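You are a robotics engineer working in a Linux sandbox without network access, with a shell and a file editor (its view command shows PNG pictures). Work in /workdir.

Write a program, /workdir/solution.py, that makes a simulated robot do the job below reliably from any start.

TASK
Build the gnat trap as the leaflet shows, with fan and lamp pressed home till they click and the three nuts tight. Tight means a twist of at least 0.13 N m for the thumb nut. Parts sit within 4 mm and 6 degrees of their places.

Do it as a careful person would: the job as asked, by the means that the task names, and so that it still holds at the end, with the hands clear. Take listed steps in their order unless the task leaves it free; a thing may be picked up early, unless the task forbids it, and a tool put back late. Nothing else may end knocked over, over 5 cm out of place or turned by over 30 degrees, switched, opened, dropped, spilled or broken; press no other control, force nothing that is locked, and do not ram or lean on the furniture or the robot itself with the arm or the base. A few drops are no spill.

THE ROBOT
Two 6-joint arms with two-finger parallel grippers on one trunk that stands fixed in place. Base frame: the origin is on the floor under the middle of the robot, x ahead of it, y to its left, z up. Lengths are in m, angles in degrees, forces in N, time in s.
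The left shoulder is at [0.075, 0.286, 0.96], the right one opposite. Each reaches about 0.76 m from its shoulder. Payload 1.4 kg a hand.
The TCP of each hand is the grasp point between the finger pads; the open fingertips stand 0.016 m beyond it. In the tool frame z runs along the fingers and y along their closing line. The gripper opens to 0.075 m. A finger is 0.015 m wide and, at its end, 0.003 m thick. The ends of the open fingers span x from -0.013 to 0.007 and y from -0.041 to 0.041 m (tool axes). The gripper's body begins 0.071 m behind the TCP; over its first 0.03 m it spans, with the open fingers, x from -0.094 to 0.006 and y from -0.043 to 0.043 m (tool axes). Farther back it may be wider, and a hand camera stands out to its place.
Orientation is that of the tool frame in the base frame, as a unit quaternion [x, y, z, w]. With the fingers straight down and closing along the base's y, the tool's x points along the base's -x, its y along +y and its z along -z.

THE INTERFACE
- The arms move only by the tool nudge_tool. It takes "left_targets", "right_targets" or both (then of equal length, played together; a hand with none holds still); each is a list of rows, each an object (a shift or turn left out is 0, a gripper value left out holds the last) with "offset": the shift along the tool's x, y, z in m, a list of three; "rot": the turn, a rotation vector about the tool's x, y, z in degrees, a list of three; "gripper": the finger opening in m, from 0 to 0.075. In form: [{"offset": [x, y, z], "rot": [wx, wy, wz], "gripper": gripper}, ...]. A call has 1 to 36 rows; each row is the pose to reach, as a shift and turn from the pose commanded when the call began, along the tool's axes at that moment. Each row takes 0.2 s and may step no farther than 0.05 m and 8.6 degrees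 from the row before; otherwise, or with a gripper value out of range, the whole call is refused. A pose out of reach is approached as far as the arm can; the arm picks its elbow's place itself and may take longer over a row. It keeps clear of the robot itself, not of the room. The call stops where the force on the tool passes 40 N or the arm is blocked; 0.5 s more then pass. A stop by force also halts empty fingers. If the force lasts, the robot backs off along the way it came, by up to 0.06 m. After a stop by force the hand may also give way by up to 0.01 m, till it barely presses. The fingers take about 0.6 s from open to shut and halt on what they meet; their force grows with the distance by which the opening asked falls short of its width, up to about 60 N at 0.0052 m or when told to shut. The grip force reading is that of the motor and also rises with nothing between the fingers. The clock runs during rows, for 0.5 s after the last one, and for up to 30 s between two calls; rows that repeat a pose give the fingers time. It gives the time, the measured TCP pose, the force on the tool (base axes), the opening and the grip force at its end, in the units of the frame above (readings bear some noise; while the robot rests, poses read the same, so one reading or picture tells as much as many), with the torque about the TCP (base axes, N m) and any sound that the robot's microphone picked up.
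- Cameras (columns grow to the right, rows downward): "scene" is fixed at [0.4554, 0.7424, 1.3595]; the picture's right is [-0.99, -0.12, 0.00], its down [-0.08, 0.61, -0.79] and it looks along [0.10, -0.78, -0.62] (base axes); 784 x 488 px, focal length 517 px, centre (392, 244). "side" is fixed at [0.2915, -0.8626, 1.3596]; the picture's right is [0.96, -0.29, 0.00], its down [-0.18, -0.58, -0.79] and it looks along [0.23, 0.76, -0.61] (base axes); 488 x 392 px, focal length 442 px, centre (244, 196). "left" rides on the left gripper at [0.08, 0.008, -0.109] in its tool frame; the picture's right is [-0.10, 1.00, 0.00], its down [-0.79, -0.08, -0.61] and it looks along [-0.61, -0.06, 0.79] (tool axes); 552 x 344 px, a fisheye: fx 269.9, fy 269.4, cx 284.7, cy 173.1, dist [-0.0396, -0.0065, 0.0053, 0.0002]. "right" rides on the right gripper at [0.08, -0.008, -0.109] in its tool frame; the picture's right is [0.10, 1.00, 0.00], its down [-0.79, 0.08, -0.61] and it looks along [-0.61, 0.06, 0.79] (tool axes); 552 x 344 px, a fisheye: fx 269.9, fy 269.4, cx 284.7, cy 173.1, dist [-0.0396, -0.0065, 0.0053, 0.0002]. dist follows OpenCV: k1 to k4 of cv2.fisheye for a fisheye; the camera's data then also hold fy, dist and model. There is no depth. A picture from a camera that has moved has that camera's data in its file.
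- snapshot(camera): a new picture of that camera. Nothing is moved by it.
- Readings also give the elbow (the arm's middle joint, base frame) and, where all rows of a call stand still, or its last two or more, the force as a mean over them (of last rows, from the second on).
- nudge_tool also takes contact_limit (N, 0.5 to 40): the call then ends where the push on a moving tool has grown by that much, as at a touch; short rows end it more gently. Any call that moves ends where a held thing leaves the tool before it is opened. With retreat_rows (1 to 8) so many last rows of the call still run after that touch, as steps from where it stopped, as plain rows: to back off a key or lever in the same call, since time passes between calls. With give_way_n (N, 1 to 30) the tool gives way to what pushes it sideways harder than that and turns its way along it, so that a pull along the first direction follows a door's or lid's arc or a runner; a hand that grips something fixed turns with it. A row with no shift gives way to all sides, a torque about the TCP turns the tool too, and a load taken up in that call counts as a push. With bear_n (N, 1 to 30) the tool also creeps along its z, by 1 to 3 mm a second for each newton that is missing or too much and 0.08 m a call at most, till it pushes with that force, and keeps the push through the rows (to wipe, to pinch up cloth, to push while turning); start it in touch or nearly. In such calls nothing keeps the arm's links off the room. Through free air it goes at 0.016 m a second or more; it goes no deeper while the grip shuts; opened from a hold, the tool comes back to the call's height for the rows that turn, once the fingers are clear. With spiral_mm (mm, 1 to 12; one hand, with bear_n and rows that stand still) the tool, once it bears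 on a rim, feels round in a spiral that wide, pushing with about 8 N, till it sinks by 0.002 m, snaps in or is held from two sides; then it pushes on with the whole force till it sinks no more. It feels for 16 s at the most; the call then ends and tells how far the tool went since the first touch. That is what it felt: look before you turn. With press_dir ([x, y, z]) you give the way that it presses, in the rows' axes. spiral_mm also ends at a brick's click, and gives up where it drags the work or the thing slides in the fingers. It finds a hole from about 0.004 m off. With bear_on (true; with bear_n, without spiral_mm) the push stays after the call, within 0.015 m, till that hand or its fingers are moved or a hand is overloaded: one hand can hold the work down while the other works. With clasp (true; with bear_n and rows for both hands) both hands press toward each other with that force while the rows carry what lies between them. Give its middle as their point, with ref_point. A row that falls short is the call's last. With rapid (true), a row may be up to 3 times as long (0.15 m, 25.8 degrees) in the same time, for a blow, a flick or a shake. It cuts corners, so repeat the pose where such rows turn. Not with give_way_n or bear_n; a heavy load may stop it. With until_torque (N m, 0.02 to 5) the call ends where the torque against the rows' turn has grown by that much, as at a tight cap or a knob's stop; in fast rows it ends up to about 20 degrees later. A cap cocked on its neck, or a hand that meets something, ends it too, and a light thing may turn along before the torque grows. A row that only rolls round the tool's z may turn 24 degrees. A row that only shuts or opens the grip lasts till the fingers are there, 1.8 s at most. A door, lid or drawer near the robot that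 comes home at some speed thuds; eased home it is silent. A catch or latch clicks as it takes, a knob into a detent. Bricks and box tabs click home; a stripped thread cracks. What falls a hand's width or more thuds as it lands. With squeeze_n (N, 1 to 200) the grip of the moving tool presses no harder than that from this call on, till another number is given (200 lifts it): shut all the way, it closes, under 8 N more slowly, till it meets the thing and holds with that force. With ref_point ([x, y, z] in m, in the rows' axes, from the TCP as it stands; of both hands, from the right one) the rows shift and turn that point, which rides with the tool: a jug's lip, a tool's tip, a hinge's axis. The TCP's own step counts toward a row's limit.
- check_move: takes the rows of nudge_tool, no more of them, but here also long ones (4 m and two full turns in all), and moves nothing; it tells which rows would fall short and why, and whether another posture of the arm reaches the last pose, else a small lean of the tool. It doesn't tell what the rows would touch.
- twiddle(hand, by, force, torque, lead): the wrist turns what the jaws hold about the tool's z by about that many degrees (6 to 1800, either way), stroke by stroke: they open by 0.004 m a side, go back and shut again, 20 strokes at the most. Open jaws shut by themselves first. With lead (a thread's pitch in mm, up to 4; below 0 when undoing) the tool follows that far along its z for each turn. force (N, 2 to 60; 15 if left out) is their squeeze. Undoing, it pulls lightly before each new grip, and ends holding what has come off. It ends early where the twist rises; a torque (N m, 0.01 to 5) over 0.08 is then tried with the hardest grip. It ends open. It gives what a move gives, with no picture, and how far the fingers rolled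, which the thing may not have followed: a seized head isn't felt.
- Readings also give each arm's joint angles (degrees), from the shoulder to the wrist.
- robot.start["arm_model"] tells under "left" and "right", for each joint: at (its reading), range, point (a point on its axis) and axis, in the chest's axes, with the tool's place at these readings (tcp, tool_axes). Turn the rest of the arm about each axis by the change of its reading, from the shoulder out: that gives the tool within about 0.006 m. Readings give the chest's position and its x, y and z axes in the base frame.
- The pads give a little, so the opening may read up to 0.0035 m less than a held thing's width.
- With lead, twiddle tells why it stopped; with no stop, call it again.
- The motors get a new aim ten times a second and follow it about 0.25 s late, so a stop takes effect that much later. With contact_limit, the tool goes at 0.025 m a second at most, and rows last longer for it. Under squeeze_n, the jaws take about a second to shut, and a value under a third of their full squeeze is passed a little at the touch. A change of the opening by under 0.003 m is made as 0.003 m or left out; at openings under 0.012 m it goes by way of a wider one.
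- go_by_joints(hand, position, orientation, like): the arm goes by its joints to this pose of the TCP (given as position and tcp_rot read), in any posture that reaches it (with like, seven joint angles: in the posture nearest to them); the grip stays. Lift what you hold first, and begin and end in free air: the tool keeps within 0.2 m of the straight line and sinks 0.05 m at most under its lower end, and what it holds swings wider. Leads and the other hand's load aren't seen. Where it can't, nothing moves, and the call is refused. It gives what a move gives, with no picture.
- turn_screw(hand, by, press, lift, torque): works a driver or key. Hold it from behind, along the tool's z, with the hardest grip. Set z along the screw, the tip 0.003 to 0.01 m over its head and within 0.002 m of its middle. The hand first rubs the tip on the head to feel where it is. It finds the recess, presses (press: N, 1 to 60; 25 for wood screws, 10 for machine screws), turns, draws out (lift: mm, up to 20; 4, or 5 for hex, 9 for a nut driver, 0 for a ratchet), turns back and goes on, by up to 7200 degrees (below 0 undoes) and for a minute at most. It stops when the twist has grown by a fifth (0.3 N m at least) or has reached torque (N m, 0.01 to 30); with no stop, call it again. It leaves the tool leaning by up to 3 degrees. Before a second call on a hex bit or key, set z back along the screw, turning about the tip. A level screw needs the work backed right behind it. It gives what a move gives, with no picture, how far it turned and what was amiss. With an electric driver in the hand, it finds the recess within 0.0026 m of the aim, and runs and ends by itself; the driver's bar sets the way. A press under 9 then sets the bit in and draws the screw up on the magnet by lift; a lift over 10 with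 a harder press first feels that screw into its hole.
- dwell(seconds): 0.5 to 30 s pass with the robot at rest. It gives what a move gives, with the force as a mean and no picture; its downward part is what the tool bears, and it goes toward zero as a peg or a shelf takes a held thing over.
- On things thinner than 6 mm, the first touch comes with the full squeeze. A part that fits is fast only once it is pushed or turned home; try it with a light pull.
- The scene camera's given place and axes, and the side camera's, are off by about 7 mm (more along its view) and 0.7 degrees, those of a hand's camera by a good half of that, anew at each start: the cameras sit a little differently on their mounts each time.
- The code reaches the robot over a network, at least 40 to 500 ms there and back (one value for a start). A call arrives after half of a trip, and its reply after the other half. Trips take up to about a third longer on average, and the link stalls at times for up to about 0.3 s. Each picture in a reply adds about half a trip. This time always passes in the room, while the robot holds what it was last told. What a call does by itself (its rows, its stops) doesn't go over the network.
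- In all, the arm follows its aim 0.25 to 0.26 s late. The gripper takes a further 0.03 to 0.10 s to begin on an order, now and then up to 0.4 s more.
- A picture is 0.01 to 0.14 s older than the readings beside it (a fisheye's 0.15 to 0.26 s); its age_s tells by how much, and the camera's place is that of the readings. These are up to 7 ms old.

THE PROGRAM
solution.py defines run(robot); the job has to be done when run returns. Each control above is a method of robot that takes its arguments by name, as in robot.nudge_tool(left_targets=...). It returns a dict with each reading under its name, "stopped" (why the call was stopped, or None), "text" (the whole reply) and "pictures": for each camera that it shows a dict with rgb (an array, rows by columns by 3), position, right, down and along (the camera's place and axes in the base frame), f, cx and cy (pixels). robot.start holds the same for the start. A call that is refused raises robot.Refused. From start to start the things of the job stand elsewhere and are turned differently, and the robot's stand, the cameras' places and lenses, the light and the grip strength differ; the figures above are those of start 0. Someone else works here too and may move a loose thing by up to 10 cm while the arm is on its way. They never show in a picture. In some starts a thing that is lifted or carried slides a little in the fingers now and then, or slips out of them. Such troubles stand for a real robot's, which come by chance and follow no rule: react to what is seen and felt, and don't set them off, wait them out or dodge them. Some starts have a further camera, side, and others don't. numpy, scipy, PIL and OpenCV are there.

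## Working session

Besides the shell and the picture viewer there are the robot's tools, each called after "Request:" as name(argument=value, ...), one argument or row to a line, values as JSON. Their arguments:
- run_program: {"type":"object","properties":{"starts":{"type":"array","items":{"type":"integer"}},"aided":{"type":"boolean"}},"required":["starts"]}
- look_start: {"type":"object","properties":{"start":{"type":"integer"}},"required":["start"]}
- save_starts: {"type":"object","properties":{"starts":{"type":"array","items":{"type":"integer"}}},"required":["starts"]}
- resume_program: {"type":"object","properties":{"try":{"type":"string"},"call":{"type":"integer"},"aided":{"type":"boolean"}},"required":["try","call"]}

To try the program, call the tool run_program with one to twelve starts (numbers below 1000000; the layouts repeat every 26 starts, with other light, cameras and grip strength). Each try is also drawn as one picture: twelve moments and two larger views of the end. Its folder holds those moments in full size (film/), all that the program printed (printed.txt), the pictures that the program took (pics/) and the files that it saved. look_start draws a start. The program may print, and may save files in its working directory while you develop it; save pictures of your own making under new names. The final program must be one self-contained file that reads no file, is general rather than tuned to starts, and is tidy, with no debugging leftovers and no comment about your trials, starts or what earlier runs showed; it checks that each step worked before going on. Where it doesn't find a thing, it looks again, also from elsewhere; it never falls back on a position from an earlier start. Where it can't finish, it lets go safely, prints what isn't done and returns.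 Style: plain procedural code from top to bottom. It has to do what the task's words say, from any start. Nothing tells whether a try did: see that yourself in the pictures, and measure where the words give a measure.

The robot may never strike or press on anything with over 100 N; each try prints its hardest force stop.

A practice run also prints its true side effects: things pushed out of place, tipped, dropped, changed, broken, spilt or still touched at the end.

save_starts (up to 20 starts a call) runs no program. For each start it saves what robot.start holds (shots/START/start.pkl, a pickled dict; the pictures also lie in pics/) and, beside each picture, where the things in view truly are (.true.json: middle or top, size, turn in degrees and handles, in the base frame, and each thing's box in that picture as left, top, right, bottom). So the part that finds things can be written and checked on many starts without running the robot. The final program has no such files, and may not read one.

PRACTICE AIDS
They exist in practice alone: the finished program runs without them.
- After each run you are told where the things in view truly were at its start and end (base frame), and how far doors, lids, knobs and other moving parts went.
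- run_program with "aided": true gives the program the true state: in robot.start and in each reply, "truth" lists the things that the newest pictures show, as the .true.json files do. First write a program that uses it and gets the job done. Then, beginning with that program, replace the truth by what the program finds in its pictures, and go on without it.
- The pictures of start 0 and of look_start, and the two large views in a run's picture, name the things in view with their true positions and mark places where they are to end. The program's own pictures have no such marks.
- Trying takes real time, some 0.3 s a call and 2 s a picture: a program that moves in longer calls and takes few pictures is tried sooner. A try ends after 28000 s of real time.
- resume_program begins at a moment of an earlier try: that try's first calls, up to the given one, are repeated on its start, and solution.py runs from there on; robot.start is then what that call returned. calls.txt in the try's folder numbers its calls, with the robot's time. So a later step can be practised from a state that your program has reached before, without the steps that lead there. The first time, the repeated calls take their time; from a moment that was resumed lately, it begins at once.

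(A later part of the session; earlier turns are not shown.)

```bash
cd /workdir; ls; wc -l src/*.py; cat src/j_task.py
```

```text
lib
pics
runs
shots
solution.py
src
start0
tmp
  115 src/a_arm.py
  145 src/b_cal.py
  152 src/c_shapes.py
  108 src/d_see.py
  156 src/e_find.py
  109 src/f_know.py
  118 src/g_plan.py
  140 src/h_move.py
  116 src/i_hold.py
  101 src/j_task.py
 1260 total
# ------------------------------------------------------------------------------- handling parts

def middle(name):
    return apply(place_of(name), np.mean(solid_of(name)['bounds'], 0))


def pick(hand, name, grip):
    kind = THINGS[name]['kind']
    fingers(hand, gaps(kind)[0])
    travel(hand, need(viewpoint(hand, middle(name), gap_of(hand), all_around(hand)), 'no view'))
    loosen(name, 2, 2)
    look(hand, name)
    way = need(way_out(hand, place_of(name) @ grip, gaps(kind)[0], obstacles()), 'no way in')[::-1]
    travel(hand, way[0])
    look(hand, name)
    slide(hand, *[place_of(name) @ grip @ inv(way[-1]) @ pose for pose in way[1:]])
    look(hand, name)
    slide(hand, place_of(name) @ grip)
    fingers(hand, 0, squeeze_n=30)
    put(name, inv(grip), hand, np.diag([1.5, 1.5, 1.5, 2, 2, 2]) ** 2)
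    slide(hand, shift(0, 0, 25 if kind == 'long' else 6) @ place_of(hand))
    look(hand, name)


def seat_part(hand, name, onto, seat, entry, fall):
    other, kind = OTHER[hand], THINGS[name]['kind']

    def tool(height):
        return place_of(onto) @ shift(0, 0, height) @ seat @ inv(THINGS[name]['pose'])

    mouth = apply(place_of(onto) @ seat, [0, 0, entry])
    sight = unit((mouth - (tool(entry) @ CAMERA[hand])[:3, 3]) * [1, 1, 0])
    travel(hand, need(way_out(hand, tool(entry + 4), gap_of(hand), obstacles(), load_of(hand)), 'no way in')[-1])
    loosen(name, 1, 2)
    look(hand, 'base', name)
    fingers(other, 75)
    travel(other, need(viewpoint(other, mouth, 75, all_around(other, tool(entry), tool(fall)), sight), 'no view'))
    loosen('base', 1, 0.5)
    look(other, *{'base': 0, onto: 0}, name)
    travel(hand, tool(entry + 4))
    def off():
        return unscrew(inv(place_of(onto) @ seat) @ place_of(name))

    def sink(height):
        slide(hand, tool(height), step=3 if height > entry - 20 else 6, touch=True)
        note('down', height, off() - [0, 0, height, 0, 0, 0])
        return off()[Z] - height < 2.3 or height == 0 and off()[Z] < 3.2

    for attempt in range(8):
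        for turn in range(2 if attempt == 0 else 1):
            look(other, *{'base': 0, onto: 0}, name)
            look(hand, *{'base': 0, onto: 0}, name)
            note('miss', off() - [0, 0, entry, 0, 0, 0])
            slide(hand, tool(entry))
        heights = [height for height in (entry - 8, entry - 14, entry - 35, entry - 60, entry - 90) if height > fall + 2]
        if all(map(sink, heights + [fall])):
            break
        slide(hand, tool(entry + 1), step=5)
        loosen(name, 0.7, 2)
        loosen('base', 1, 0.5)
    else:
        need(False, 'does not go in')
    loosen(name, 1, 2)
    look(other, *{'base': 0, onto: 0}, name)
    note('at', unscrew(inv(place_of(onto) @ seat) @ place_of(name)))
    if kind in ('rotor', 'lamp'):
        for depth in range(-2, -22, -3):
            play(hand, [shift(0, 0, -3) @ AIM[hand]] * 3)
            note('press', unscrew(inv(place_of(onto) @ seat) @ place_of(name)))
            if 'click' in NOW['text'] or NOW['stopped']: break
        look(other, *{'base': 0, onto: 0}, name)
        AIM_ = play(hand, [reading(hand)])
    fingers(hand, gaps(kind)[2])
    put(name, seat, onto, np.diag([0.7, 0.7, 2, 0.7, 0.7, 0.5]) ** 2)
    travel(hand, PARKED[hand])
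    loosen('base', 1, 0.5)
    look(other, 'base', name)
    note('seated', unscrew(inv(seat) @ THINGS[name]['pose']))
    travel(other, PARKED[other])


def do_step(kind, onto, seat, entry, fall):
    name = [n for n, t in THINGS.items() if t['kind'] == kind and t['on'] is None][0]
    hand, start, grip, end, fall, cost = need(plan(kind, place_of(name), (place_of(onto) @ seat, entry, fall), obstacles([name])), 'no plan')
    note('plan', name, hand, round(math.degrees(math.acos(-(end @ grip)[Z, Z]))), fall, round(cost, 1))
    turn = inv(place_of(name)) @ start
    pick(hand, name, turn @ grip)
    seat_part(hand, name, onto, inv(place_of(onto)) @ end @ inv(turn), entry, fall)


def run(robot):
    ROBOT['robot'] = robot
    NOW.update(robot.start)
    first = restore()
    if first is None:
        survey()
    for number, step in enumerate(STEPS):
        if (first or 0) <= number < LAST:
            checkpoint(number)
            do_step(*step)
    checkpoint(LAST)
```

Request:
resume_program(
  try="011_start0",
  call=225,
)

```text
start 0: the program ran to its end; ended at 604 s after 56 calls; force stops 0; side effects: gt duct is still touched; picture: runs/013_start0/film.png
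truly, at the start (base frame, m): gnat trap base middle [0.59, -0.06, 0.807], turned -90.0 degrees; catch cup middle [0.46, 0.103, 0.74], turned 2.0 degrees; scent lure middle [0.392, 0.234, 0.732], turned -13.0 degrees; fan duct middle [0.708, 0.113, 0.737], turned 91.0 degrees; lamp grid middle [0.548, 0.333, 0.732], turned -15.0 degrees; rain roof middle [0.649, -0.264, 0.736], turned -104.0 degrees; short spacer middle [0.495, -0.413, 0.742], turned 0.0 degrees; long spacer middle [0.475, -0.193, 0.774], turned -85.0 degrees; short spacer middle [0.579, -0.531, 0.742], turned -17.0 degrees; long spacer middle [0.48, -0.243, 0.774], turned -85.0 degrees; short spacer middle [0.483, -0.49, 0.742], turned 88.0 degrees; long spacer middle [0.484, -0.293, 0.774], turned -85.0 degrees; fan rotor middle [0.546, 0.203, 0.73], turned 84.0 degrees; violet lamp middle [0.388, -0.017, 0.731], turned -166.0 degrees; thumb nut middle [0.426, -0.111, 0.726], turned -22.0 degrees; thumb nut middle [0.66, -0.452, 0.726], turned 13.0 degrees
truly, at the end (base frame, m): gnat trap base middle [0.59, -0.06, 0.807], turned -90.0 degrees; catch cup middle [0.59, -0.061, 0.764], turned -29.0 degrees; scent lure middle [0.59, -0.061, 0.76], turned -62.0 degrees; fan duct middle [0.563, -0.018, 0.921], turned 31.0 degrees; lamp grid middle [0.548, 0.333, 0.732], turned -15.0 degrees; rain roof middle [0.649, -0.264, 0.736], turned -104.0 degrees; short spacer middle [0.557, -0.005, 0.766], turned 48.0 degrees; long spacer middle [0.475, -0.193, 0.774], turned -85.0 degrees; short spacer middle [0.559, -0.115, 0.766], turned 25.0 degrees; long spacer middle [0.48, -0.243, 0.774], turned -85.0 degrees; short spacer middle [0.654, -0.061, 0.766], turned 124.0 degrees; long spacer middle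 [0.484, -0.293, 0.774], turned -85.0 degrees; fan rotor middle [0.546, 0.203, 0.73], turned 84.0 degrees; violet lamp middle [0.388, -0.017, 0.731], turned -166.0 degrees; thumb nut middle [0.426, -0.111, 0.726], turned -22.0 degrees; thumb nut middle [0.66, -0.452, 0.726], turned 13.0 degrees
on.py", line 962, in command
    q = need(joints_to(hand, pose), 'a pose is out of reach')
  File "solution.py", line 919, in need
    raise RuntimeError(trouble)
RuntimeError: a pose is out of reach
```

```bash
cd /workdir; cat src/a_arm.py src/b_cal.py src/c_shapes.py
```

```text
"""Builds the gnat trap as its leaflet shows.

Lengths are in mm and angles in degrees. The world frame is the robot's base frame with z
counted from the table top; a pose is a 4 x 4 matrix.
"""
import itertools
import math

import cv2
import numpy as np
from numpy.linalg import inv, norm
from scipy.spatial import ConvexHull
from scipy.spatial.distance import cdist
from scipy.spatial.transform import Rotation

# ------------------------------------------------------------------------------- geometry

X, Y, Z = range(3)


def shift(*offset):
    pose = np.eye(4)
    pose[:3, 3] = np.hstack(offset)
    return pose


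def spin(axis, angle):
    pose = np.eye(4)
    i, j = (axis + 1) % 3, (axis + 2) % 3
    pose[i, i] = pose[j, j] = math.cos(math.radians(angle))
    pose[j, i] = math.sin(math.radians(angle))
    pose[i, j] = -pose[j, i]
    return pose


def screw(step):
    """The pose for a shift and a rotation vector, given as six numbers."""
    pose = shift(step[:3])
    pose[:3, :3] = cv2.Rodrigues(np.radians(step[3:]))[0]
    return pose


def unscrew(pose):
    return np.r_[pose[:3, 3], Rotation.from_matrix(pose[:3, :3]).as_rotvec(degrees=True)]


def apply(pose, points):
    return np.asarray(points) @ pose[:3, :3].T + pose[:3, 3]


def unit(vectors):
    return vectors / (norm(vectors, axis=-1, keepdims=True) + 1e-12)


def bearing(vector):
    return math.degrees(math.atan2(vector[1], vector[0]))


def pointing(heading, pitch, roll=0):
    """Tool axes with the fingers raised by pitch from straight down, toward the heading."""
    return spin(Z, heading) @ spin(Y, -pitch) @ spin(X, roll) @ spin(Y, 180)


def between(start, end, step=20, turn=5):
    """Poses along the straight way from start to end, without the start."""
    way = unscrew(inv(start) @ end)
    count = max(1, math.ceil(max(norm(way[:3]) / step, norm(way[3:]) / turn)))
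    return [start @ screw(way * (i + 1) / count) for i in range(count)]


# ------------------------------------------------------------------------------- the arms

TABLE = 720
SIDE = {'left': 1, 'right': -1}
OTHER = {'left': 'right', 'right': 'left'}
SHOULDER = {hand: np.array([60, 300 * side, 960 - TABLE]) for hand, side in SIDE.items()}
LINKS = np.array([[20, 0, 0], [0, 0, 264], [245, 0, 60], [0, 0, -74], [-44, 0, -166.3]])
LOWEST = np.array([-148, -88, 14, -88, 2, -118])
HIGHEST = np.array([173, 118, 175, 88, 178, 118])


def chain(hand, q, stretch=(0, 0, 0)):
    """Poses of the shoulder, elbow, wrist pitch joint, wrist centre and tool."""
    side = SIDE[hand]
    turns = [spin(Z, -side * q[0]), spin(Y, q[1]), spin(Y, q[2] - 90), spin(Y, q[3] - 90),
             spin(X, side * (q[4] - 90)) @ spin(Z, side * q[5])]
    poses = [shift(SHOULDER[hand])]
    for turn, link, more in zip(turns, LINKS, (0, *stretch, 0)):
        poses.append(poses[-1] @ turn @ shift(link * (1 + more)))
    return poses[1:-1] + [poses[-1] @ spin(Y, 180)]


def joints_for(hand, pose):
    """Joint angles for a tool pose; the elbow's is negative where the pose is too far."""
    side = SIDE[hand]
    wrist = apply(pose, LINKS[4]) - SHOULDER[hand]
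    swing = bearing(wrist)
    axes = spin(Z, -swing) @ pose @ spin(Y, 180)
    tilt = math.atan2(axes[0, 2], axes[2, 2])
    out = math.hypot(*wrist[:2]) - 20 + 74 * math.sin(tilt)
    up = wrist[2] + 74 * math.cos(tilt)
    span, upper, fore = math.hypot(out, up), 264, math.hypot(245, 60)
    bend = math.acos(max(-1, min(1, (span ** 2 - upper ** 2 - fore ** 2) / (2 * upper * fore))))
    lean = math.atan2(out, up) - math.atan2(fore * math.sin(bend), upper + fore * math.cos(bend))
    elbow = bend + math.atan2(60, 245) - max(0, span - upper - fore) / 100
    return np.degrees([-side * math.radians(swing), lean, elbow, tilt + math.pi - lean - elbow,
                       math.pi / 2 - side * math.asin(max(-1, min(1, axes[1, 2]))),
                       side * math.atan2(axes[1, 0], axes[1, 1])])


def slack(q):
    """Degrees left to the nearest joint limit; the elbow counts a third."""
    return min(((q - LOWEST) / [1, 1, 3, 1, 1, 1]).min(), (HIGHEST - q).min())


# ------------------------------------------------------------------------------- true hand poses

# An arm's errors: joint offsets, joint flex under weight, the shoulder's pose, link lengths,
# the camera's mount, and the joints' play, which changes with every move.
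OFFSET, FLEX, STAND, STRETCH = slice(0, 6), slice(6, 10), slice(10, 16), slice(16, 19)
MOUNT, PLAY, ERRORS = slice(19, 25), slice(25, 31), 31
ERROR_SPREAD = np.r_[[2] * 6, 0.1, 0.15, 0.4, 0.4, 5, 5, 8, 0.8, 0.8, 0.1, 0.002, 0.002, 0.002,
                     3, 3, 3, 0.5, 0.5, 0.5, [0.12] * 6]
CAMERA = {hand: shift(79.7, 8 * side, -108.9) @ spin(Z, 5.6 * side) @ spin(Y, -37.72)
          @ spin(Z, 90) for hand, side in SIDE.items()}


def true_hand(hand, q, errors):
    """The tool's true pose at these joint readings."""
    *joints, tool = chain(hand, q)
    masses = [(1.4, (joints[0] + joints[1])[:3, 3] / 2), (1, (joints[1] + joints[2])[:3, 3] / 2),
              (0.5, joints[2][:3, 3]), (0.4, joints[3][:3, 3]), (0.7, apply(tool, [-35, 0, -110]))]
    axes = [joints[0][:3, Y]] * 3 + [joints[3][:3, X] * SIDE[hand]]
    q = q + errors[OFFSET] + errors[PLAY]
    for i, (joint, axis, first) in enumerate(zip(joints, axes, (0, 1, 3, 4))):
        lever = sum(mass * (place - joint[:3, 3]) for mass, place in masses[first:])
        q[i + 1] += errors[FLEX][i] * (lever[X] * axis[Y] - lever[Y] * axis[X]) / 100
    stand = shift(SHOULDER[hand]) @ screw(errors[STAND]) @ shift(-SHOULDER[hand])
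    return stand @ chain(hand, q, errors[STRETCH])[-1]


def true_camera(hand, q, errors):
    return true_hand(hand, q, errors) @ CAMERA[hand] @ screw(errors[MOUNT])


def sensitivity(place, hand, q, errors):
    """How the hand or camera moves in the world for a unit of each error."""
    back = inv(place(hand, q, errors))
    return np.array([unscrew(place(hand, q, errors + step) @ back)
                     for step in np.eye(ERRORS) * 1e-5]).T / 1e-5


def project(lens, points):
    """Pixels of points given in the camera's frame."""
    across = norm(points[..., :2], axis=-1, keepdims=True) + 1e-9
    angle = np.arctan2(across, points[..., 2:])
    angle = angle * np.polyval([*lens['dist'][::-1], 1], np.minimum(angle, 1.4) ** 2)
    return points[..., :2] / across * angle * [lens['f'], lens['fy']] + [lens['cx'], lens['cy']]


def rays(lens, pixels):
    flat = (pixels - [lens['cx'], lens['cy']]) / [lens['f'], lens['fy']]
    angle = bent = norm(flat, axis=-1, keepdims=True)
    for _ in range(6):
        angle = bent / np.polyval([*lens['dist'][::-1], 1], angle ** 2)
    return np.concatenate([unit(flat) * np.sin(angle), np.cos(angle)], -1)


def features(view, pixels):
    """Rays and looks of the features in a picture that is resampled at these pixels."""
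    pixels = pixels.astype(np.float32)
    grey = cv2.remap(view['rgb'].mean(2), pixels, None, cv2.INTER_CUBIC)
    grey = cv2.GaussianBlur(grey, (0, 0), 0.7) - cv2.GaussianBlur(grey, (0, 0), 8)
    grey = 128 + 50 * grey / np.sqrt(cv2.GaussianBlur(grey ** 2, (0, 0), 8) + 4)
    sift = cv2.SIFT_create(1500, contrastThreshold=0.005, enable_precise_upscale=True)
    points, looks = sift.detectAndCompute(grey.clip(0, 255).astype(np.uint8),
                                          cv2.remap(view['free'], pixels, None, cv2.INTER_NEAREST))
    spots = cv2.remap(pixels, np.float32([[point.pt for point in points]]), None, cv2.INTER_LINEAR)
    return rays(view, spots[0].astype(float)), np.sqrt(looks / looks.sum(1, keepdims=True))


def table_grid(step, height=0):
    along, across = np.arange(220, 860, step), np.arange(-750, 750, step)
    return np.dstack(np.broadcast_arrays(along[:, None], across, height))


def feature_matches(views):
    """For all matched features: the two views' numbers and the two rays."""
    matches = []
    for flatten in (False, True):
        found = []
        for i, view in enumerate(views):
            if flatten:
                table = apply(inv(view['pose']), table_grid(1.25))
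                pixels = np.where(norm(table, axis=2, keepdims=True) < 520, project(view, table), -9)
            else:
                pixels = np.dstack(np.indices(view['free'].shape)[::-1])
            ray, looks = features(view, pixels)
            for j, (other_ray, other_looks) in enumerate(found):
                unlike = 1 - looks @ other_looks.T
                best = unlike.argmin(1)
                first, second = np.partition(unlike, 1, axis=1)[:, :2].T
                good = (unlike.argmin(0)[best] == np.arange(len(best))) & (first < 0.6 * second)
                matches += [(i, j, a, b) for a, b in zip(ray[good], other_ray[best[good]])]
            found.append((ray, looks))
    return [np.array(column) for column in zip(*matches)]


def mismatch(eye_a, ray_a, eye_b, ray_b):
    """In pixels: by how much two rays miss each other, and how far they meet off the table."""
    normal_a, normal_b = np.cross(eye_a - eye_b, ray_a), np.cross(eye_a - eye_b, ray_b)
    miss = (normal_a * ray_b).sum(1) / np.sqrt((normal_a ** 2 + normal_b ** 2).sum(1))
    down_a, down_b = np.maximum(-ray_a[:, 2:], 0.05), np.maximum(-ray_b[:, 2:], 0.05)
    apart = eye_a + ray_a * eye_a[:, 2:] / down_a - eye_b - ray_b * eye_b[:, 2:] / down_b
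    along = (apart * unit(np.cross(normal_a, [0, 0, 1]))).sum(1)
    off = along / np.hypot(eye_a[:, 2:] / down_a ** 2, eye_b[:, 2:] / down_b ** 2)[:, 0]
    return 270 * np.r_[miss, np.where(np.minimum(down_a, down_b)[:, 0] > 0.4, off, 1)]


def calibrate(views):
    """Finds both arms' errors from features seen in several views, and each view's pose.

    Gives the errors, their covariance and the places of the features that agree.
    """
    first, second, ray_a, ray_b = feature_matches(views)
    spread = np.r_[ERROR_SPREAD, ERROR_SPREAD, np.tile(ERROR_SPREAD[PLAY], len(views))]
    slots = [np.r_[np.arange(PLAY.start) + ERRORS * (view['hand'] == 'right'),
                   np.arange(6) + 2 * ERRORS + 6 * i] for i, view in enumerate(views)]
    errors, rows = np.zeros(len(spread)), np.arange(2 * len(first))
    for turn, width in enumerate(np.r_[np.geomspace(25, 0.6, 18), [0.6] * 6]):
        if turn % 6 == 0:
            effect = np.zeros((len(views), 6, len(spread)))
            for view, slot, block in zip(views, slots, effect):
                block[:, slot] = sensitivity(true_camera, view['hand'], view['q'], errors[slot])
        for view, slot in zip(views, slots):
            view['pose'] = true_camera(view['hand'], view['q'], errors[slot])
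        poses = np.array([view['pose'] for view in views])

        def seen(number, ray, step=np.zeros(6)):
            moved = (screw(step) @ poses)[number]
            return moved[:, :3, 3], np.einsum('nij,nj->ni', moved[:, :3, :3], ray)

        a, b = seen(first, ray_a), seen(second, ray_b)
        miss = mismatch(*a, *b)
        slope = np.zeros((len(rows), len(views), 6))
        for k, step in enumerate(np.eye(6) * 1e-4):
            slope[rows, np.tile(first, 2), k] = mismatch(*seen(first, ray_a, step), *b) - miss
            slope[rows, np.tile(second, 2), k] = mismatch(*a, *seen(second, ray_b, step)) - miss
        weight = 1 / (1 + (miss / width) ** 2) ** 2
        weight[len(first):] *= weight[:len(first)] * 0.5
        slope = slope.reshape(len(rows), -1) / 1e-4
        weighted, flat = slope.T * weight / (0.3 + width ** 2), effect.reshape(-1, len(spread))
        covariance = inv(flat.T @ (weighted @ slope) @ flat + np.diag(spread ** -2.0))
        errors -= covariance @ (flat.T @ (weighted @ miss) + errors / spread ** 2)
    normal = np.cross(a[1], b[1])
    depth = (np.cross(b[0] - a[0], b[1]) * normal).sum(1) / (normal ** 2).sum(1)
    points = (a[0] + a[1] * depth[:, None])[(weight[:len(first)] > 0.2) & (norm(normal, axis=1) > 0.15)]
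    return errors[:2 * ERRORS], covariance[:2 * ERRORS, :2 * ERRORS], points


# ------------------------------------------------------------------------------- shapes

UP = np.array([0.0, 0, 1])
ROD_RING, ROD_TOP = 64, 175
WOOD, GREEN, GREY, BLACK, YELLOW, ORANGE, BLUE, VIOLET, GRASS, UNSEEN = range(10)


def steps(low, high, step):
    return np.linspace(low, high, max(2, math.ceil((high - low) / step) + 1))


def circle(radius, step):
    """Directions round the z axis that lie about a step apart at this radius."""
    angle = np.linspace(0, 2 * math.pi, max(6, int(2 * math.pi * radius / step)), endpoint=False)
    return np.c_[np.cos(angle), np.sin(angle), 0 * angle]


def lattice(xs, ys, zs):
    return np.stack(np.meshgrid(xs, ys, zs, indexing='ij'), -1).reshape(-1, 3).astype(float)


def shape(tubes=(), boxes=(), hulls=(), lines=(), fold=0):
    """A solid that stands on its origin and repeats after a turn by fold (0: any turn).

    A tube is (distance from the axis, inner radius, outer radius, bottom, top, colour, whether
    its edges show); off the axis there are three of it. A box is (xs, ys, zs, colour).
    """
    tubes = np.array([(*apply(spin(Z, angle), [ring, 0, 0])[:2], *rest) for ring, *rest in tubes
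                      for angle in ((0, 120, 240) if ring else (0,))]).reshape(-1, 8)
    skin, hulls, lines = [np.zeros((0, 4))], list(hulls), list(lines)
    for x, y, inner, outer, bottom, top, colour, _ in tubes:
        for radius in steps(inner, outer, 6):
            for z in steps(bottom, top, 4) if radius == outer or 0 < inner == radius else (bottom, top):
                skin.append(np.insert(circle(radius, 5) * radius + [x, y, z], 3, colour, axis=1))
    for *sides, colour in boxes:
        hulls.append(lattice(*sides))
        skin.append(np.insert(lattice(*[steps(*side, 6) for side in sides]), 3, colour, axis=1))
        lines += [(a, b) for a in hulls[-1] for b in hulls[-1] if (a == b).sum() == 2 and (a < b).any()]
    skin = np.vstack(skin)
    corners = np.vstack([skin[:, :3]] + hulls)
    return {'tubes': tubes, 'lines': np.array(lines, float), 'fold': fold,
            'skin': skin[:, :3], 'paint': skin[:, 3].astype(int),
            'corners': corners[ConvexHull(corners).vertices], 'bounds': (corners.min(0), corners.max(0)),
            'hulls': [np.unique(ConvexHull(hull).equations.round(6), axis=0) for hull in hulls]}


def path(*points):
    return list(zip(points, points[1:]))


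BLADE = path((11, -4.5, 3), (29, -7.5, 1.5), (31.5, -5, 2.5), (31.5, 5, 7.5), (29, 7.5, 8.5), (11, 4.5, 7))
SHAPES = {
    'base': shape([(0, 0, 82, 0, 23, GREEN, 1), (0, 42.5, 45.6, 24, 30, GREEN, 1),
                   (ROD_RING, 0, 3, 24, ROD_TOP, UNSEEN, 1)], fold=120),
    'roof': shape([(0, 0, 88, 0, 4, GREEN, 1), (0, 0, 30, 4, 9, GREEN, 0),
                   (0, 0, 10, 13, 27, BLACK, 1), (0, 0, 11.7, 27, 33, BLACK, 1),
                   (ROD_RING, 0, 3.3, 0, 4, UNSEEN, 1)], fold=120),
    'duct': shape([(0, 38, 41, 0, 34, GREEN, 1), (0, 0, 11.6, 0, 11, UNSEEN, 1),
                   (0, 0, 1.5, 11, 20, UNSEEN, 0), (ROD_RING, 3.6, 10, 0, 6, GREEN, 1),
                   (49, 0, 8, 0, 6, GREEN, 0)], fold=120),
    'rack': shape([], [((-52, 52), (-75, 75), (0, 10), ORANGE)], fold=180),
    'block': shape([(0, 0, 7, 0, 20, UNSEEN, 1)], [((-25, 25), (-30, 30), (0, 20), ORANGE)], fold=180),
    'leaflet': shape([], [((0, 40), (-235, 235), (0, 320), UNSEEN)]),
    'grid': shape([(0, 37.8, 46, 0, 9, GREY, 1), (0, 6.9, 13, 9, 24, GREY, 1),
                   (0, 13, 37.8, 7, 9, UNSEEN, 0)]),
    'cup': shape([(0, 38, 41, 0, 40, GREY, 1), (0, 13.2, 16.6, 4, 10.5, GREY, 1),
                  (0, 0, 38, 0, 4, GREY, 0)]),
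    'rotor': shape([(0, 0, 8, 0, 20, BLUE, 1), (0, 8, 28, 4, 6, BLUE, 0), (0, 8, 32, 0, 10, UNSEEN, 0)],
                   lines=[apply(spin(Z, 72 * i), line) for i in range(5) for line in BLADE], fold=72),
    'lamp': shape([(0, 0, 10, 21, 47, VIOLET, 1), (0, 0, 11, 13, 21, UNSEEN, 1),
                   (0, 0, 6, 0, 13, YELLOW, 1)]),
    'lure': shape([(0, 0, 12.5, 0, 24, YELLOW, 1)]),
    'nut': shape([(0, 3.3, 11, 0, 12, YELLOW, 1)]),
    'long': shape([(0, 3.4, 8, 0, 88, BLACK, 1)]),
    'short': shape([(0, 3.4, 8, 0, 44, GREY, 1)]),
}
SHAPES['rotor']['tubes'] = SHAPES['rotor']['tubes'][:1]

# A finger, from its pad outward; its sections are (far edge, thickness, z).
SECTIONS = [(-4, 2.6, 16), (-21, 5.1, 0), (-35, 7.7, -14), (-55, 16, -32), (-92, 22, -46), (-92, 24, -70)]
FINGER = shape(hulls=[np.vstack([lattice((x, 6.5), (0, y), [z]) for x, y, z in SECTIONS[i:j]])
                      for i, j in ((0, 2), (1, 3), (2, 4), (3, 6))],
               lines=path((6, 2.9, 12), (6, 5.1, 0), (6, 7.7, -14), (6, 21, -45))
               + path((-6, 0.6, 14), (-21, 0.9, 0), (-40, 2.4, -20)))
PALM = shape(hulls=[lattice((-94, 7), (-43, 43), (-86, -59)),
                    np.vstack([circle(31, 24) * 31 + [-44, 0, z] for z in (-80, -197)]),
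                    lattice((-15, 20), (-8, 8), (-126, -114))])
STALK = shape(hulls=[lattice((20, 80), (-12, 12), (-126, -114)), lattice((72, 104), (-22, 22), (-136, -104))])


def hand_bodies(pose, gap):
    finger = shift(0, gap / 2, 0)
    return [(FINGER, pose @ finger), (FINGER, pose @ np.diag([1, -1, 1, 1]) @ finger),
            (PALM, pose), (STALK, pose)]


def distance(solid, points):
    """How far each point lies outside the solid, at least."""
    tubes = solid['tubes']
    radial = norm(points[:, None, :2] - tubes[:, :2], axis=2)
    across = np.maximum(radial - tubes[:, 3], np.where(tubes[:, 2] > 0, tubes[:, 2] - radial, -99))
    along = np.maximum(tubes[:, 4] - points[:, 2:], points[:, 2:] - tubes[:, 5])
    faces = [(planes[:, :3] @ points.T + planes[:, 3:]).max(0) for planes in solid['hulls']]
    return np.vstack([np.maximum(across, along).T] + faces).min(0)


def blocked(solid, points, eye, margin):
    """Whether the solid, grown by the margin, lies between each point and the eye."""
    way = eye - points + 1e-9
    x, y, inner, outer, bottom, top = solid['tubes'].T[:6, :, None]
    ends = (np.array([bottom - margin, top + margin]) - points[:, Z]) / way[:, Z]
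    enter, leave = ends.min(0).clip(0, 1), ends.max(0).clip(0, 1)
    x, y = points[:, X] - x, points[:, Y] - y
    nearest = -(x * way[:, X] + y * way[:, Y]) / (way[:, :2] ** 2).sum(1)
    radial = [np.hypot(x + at * way[:, X], y + at * way[:, Y])
              for at in (enter, leave, nearest.clip(enter, leave))]
    hit = ((enter < leave) & (radial[2] < outer + margin)
           & (np.maximum(*radial[:2]) > inner - margin)).any(0)
    for planes in solid['hulls']:
        rate = planes[:, :3] @ way.T + 1e-12
        at = (margin - planes[:, 3:] - planes[:, :3] @ points.T) / rate
        hit |= np.where(rate < 0, at, 0).max(0).clip(0) < np.where(rate > 0, at, 1).min(0).clip(max=1)
    return hit


def hidden(bodies, points, eye, margin):
    hit = np.zeros(len(points), bool)
    for solid, pose in bodies:
        hit |= blocked(solid, apply(inv(pose), points), apply(inv(pose), eye), margin)
    return hit


def outline(solid, eye):
    """Points on the edges that show from the eye, with their tangents and outward directions."""
    edges = []
    for x, y, inner, outer, bottom, top, *_ in solid['tubes'][solid['tubes'][:, 7] > 0]:
        step = norm(eye - [x, y, (bottom + top) / 2]) / 90
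        for radius, sign in ((outer, 1), (inner, -1))[:1 + (inner > 0)]:
            radial = circle(radius, step)
            edges += [(radial * radius + [x, y, z], np.cross(UP, radial), sign * radial + up * UP)
                      for z, up in ((bottom, -1), (top, 1))]
        away = norm(eye[:2] - [x, y])
        for side in (-1, 1) if away > outer and top - bottom > 7 else ():
            radial = spin(Z, bearing(eye[:2] - [x, y]) + side * math.degrees(math.acos(outer / away)))[:3, X]
            heights = steps(bottom + 1.5, top - 1.5, step ** 2 * 90 / away)
            edges.append((radial * outer + [x, y, 0] + np.outer(heights, UP), UP, radial))
    for a, b in solid['lines']:
        count = math.ceil(norm(b - a) / norm(eye - a) * 70)
        edges.append((a + np.outer(np.arange(count) + 0.5, b - a) / count, unit(b - a), 0))
    return [np.vstack(column) for column in zip(*[np.broadcast_arrays(*edge) for edge in edges])]
```

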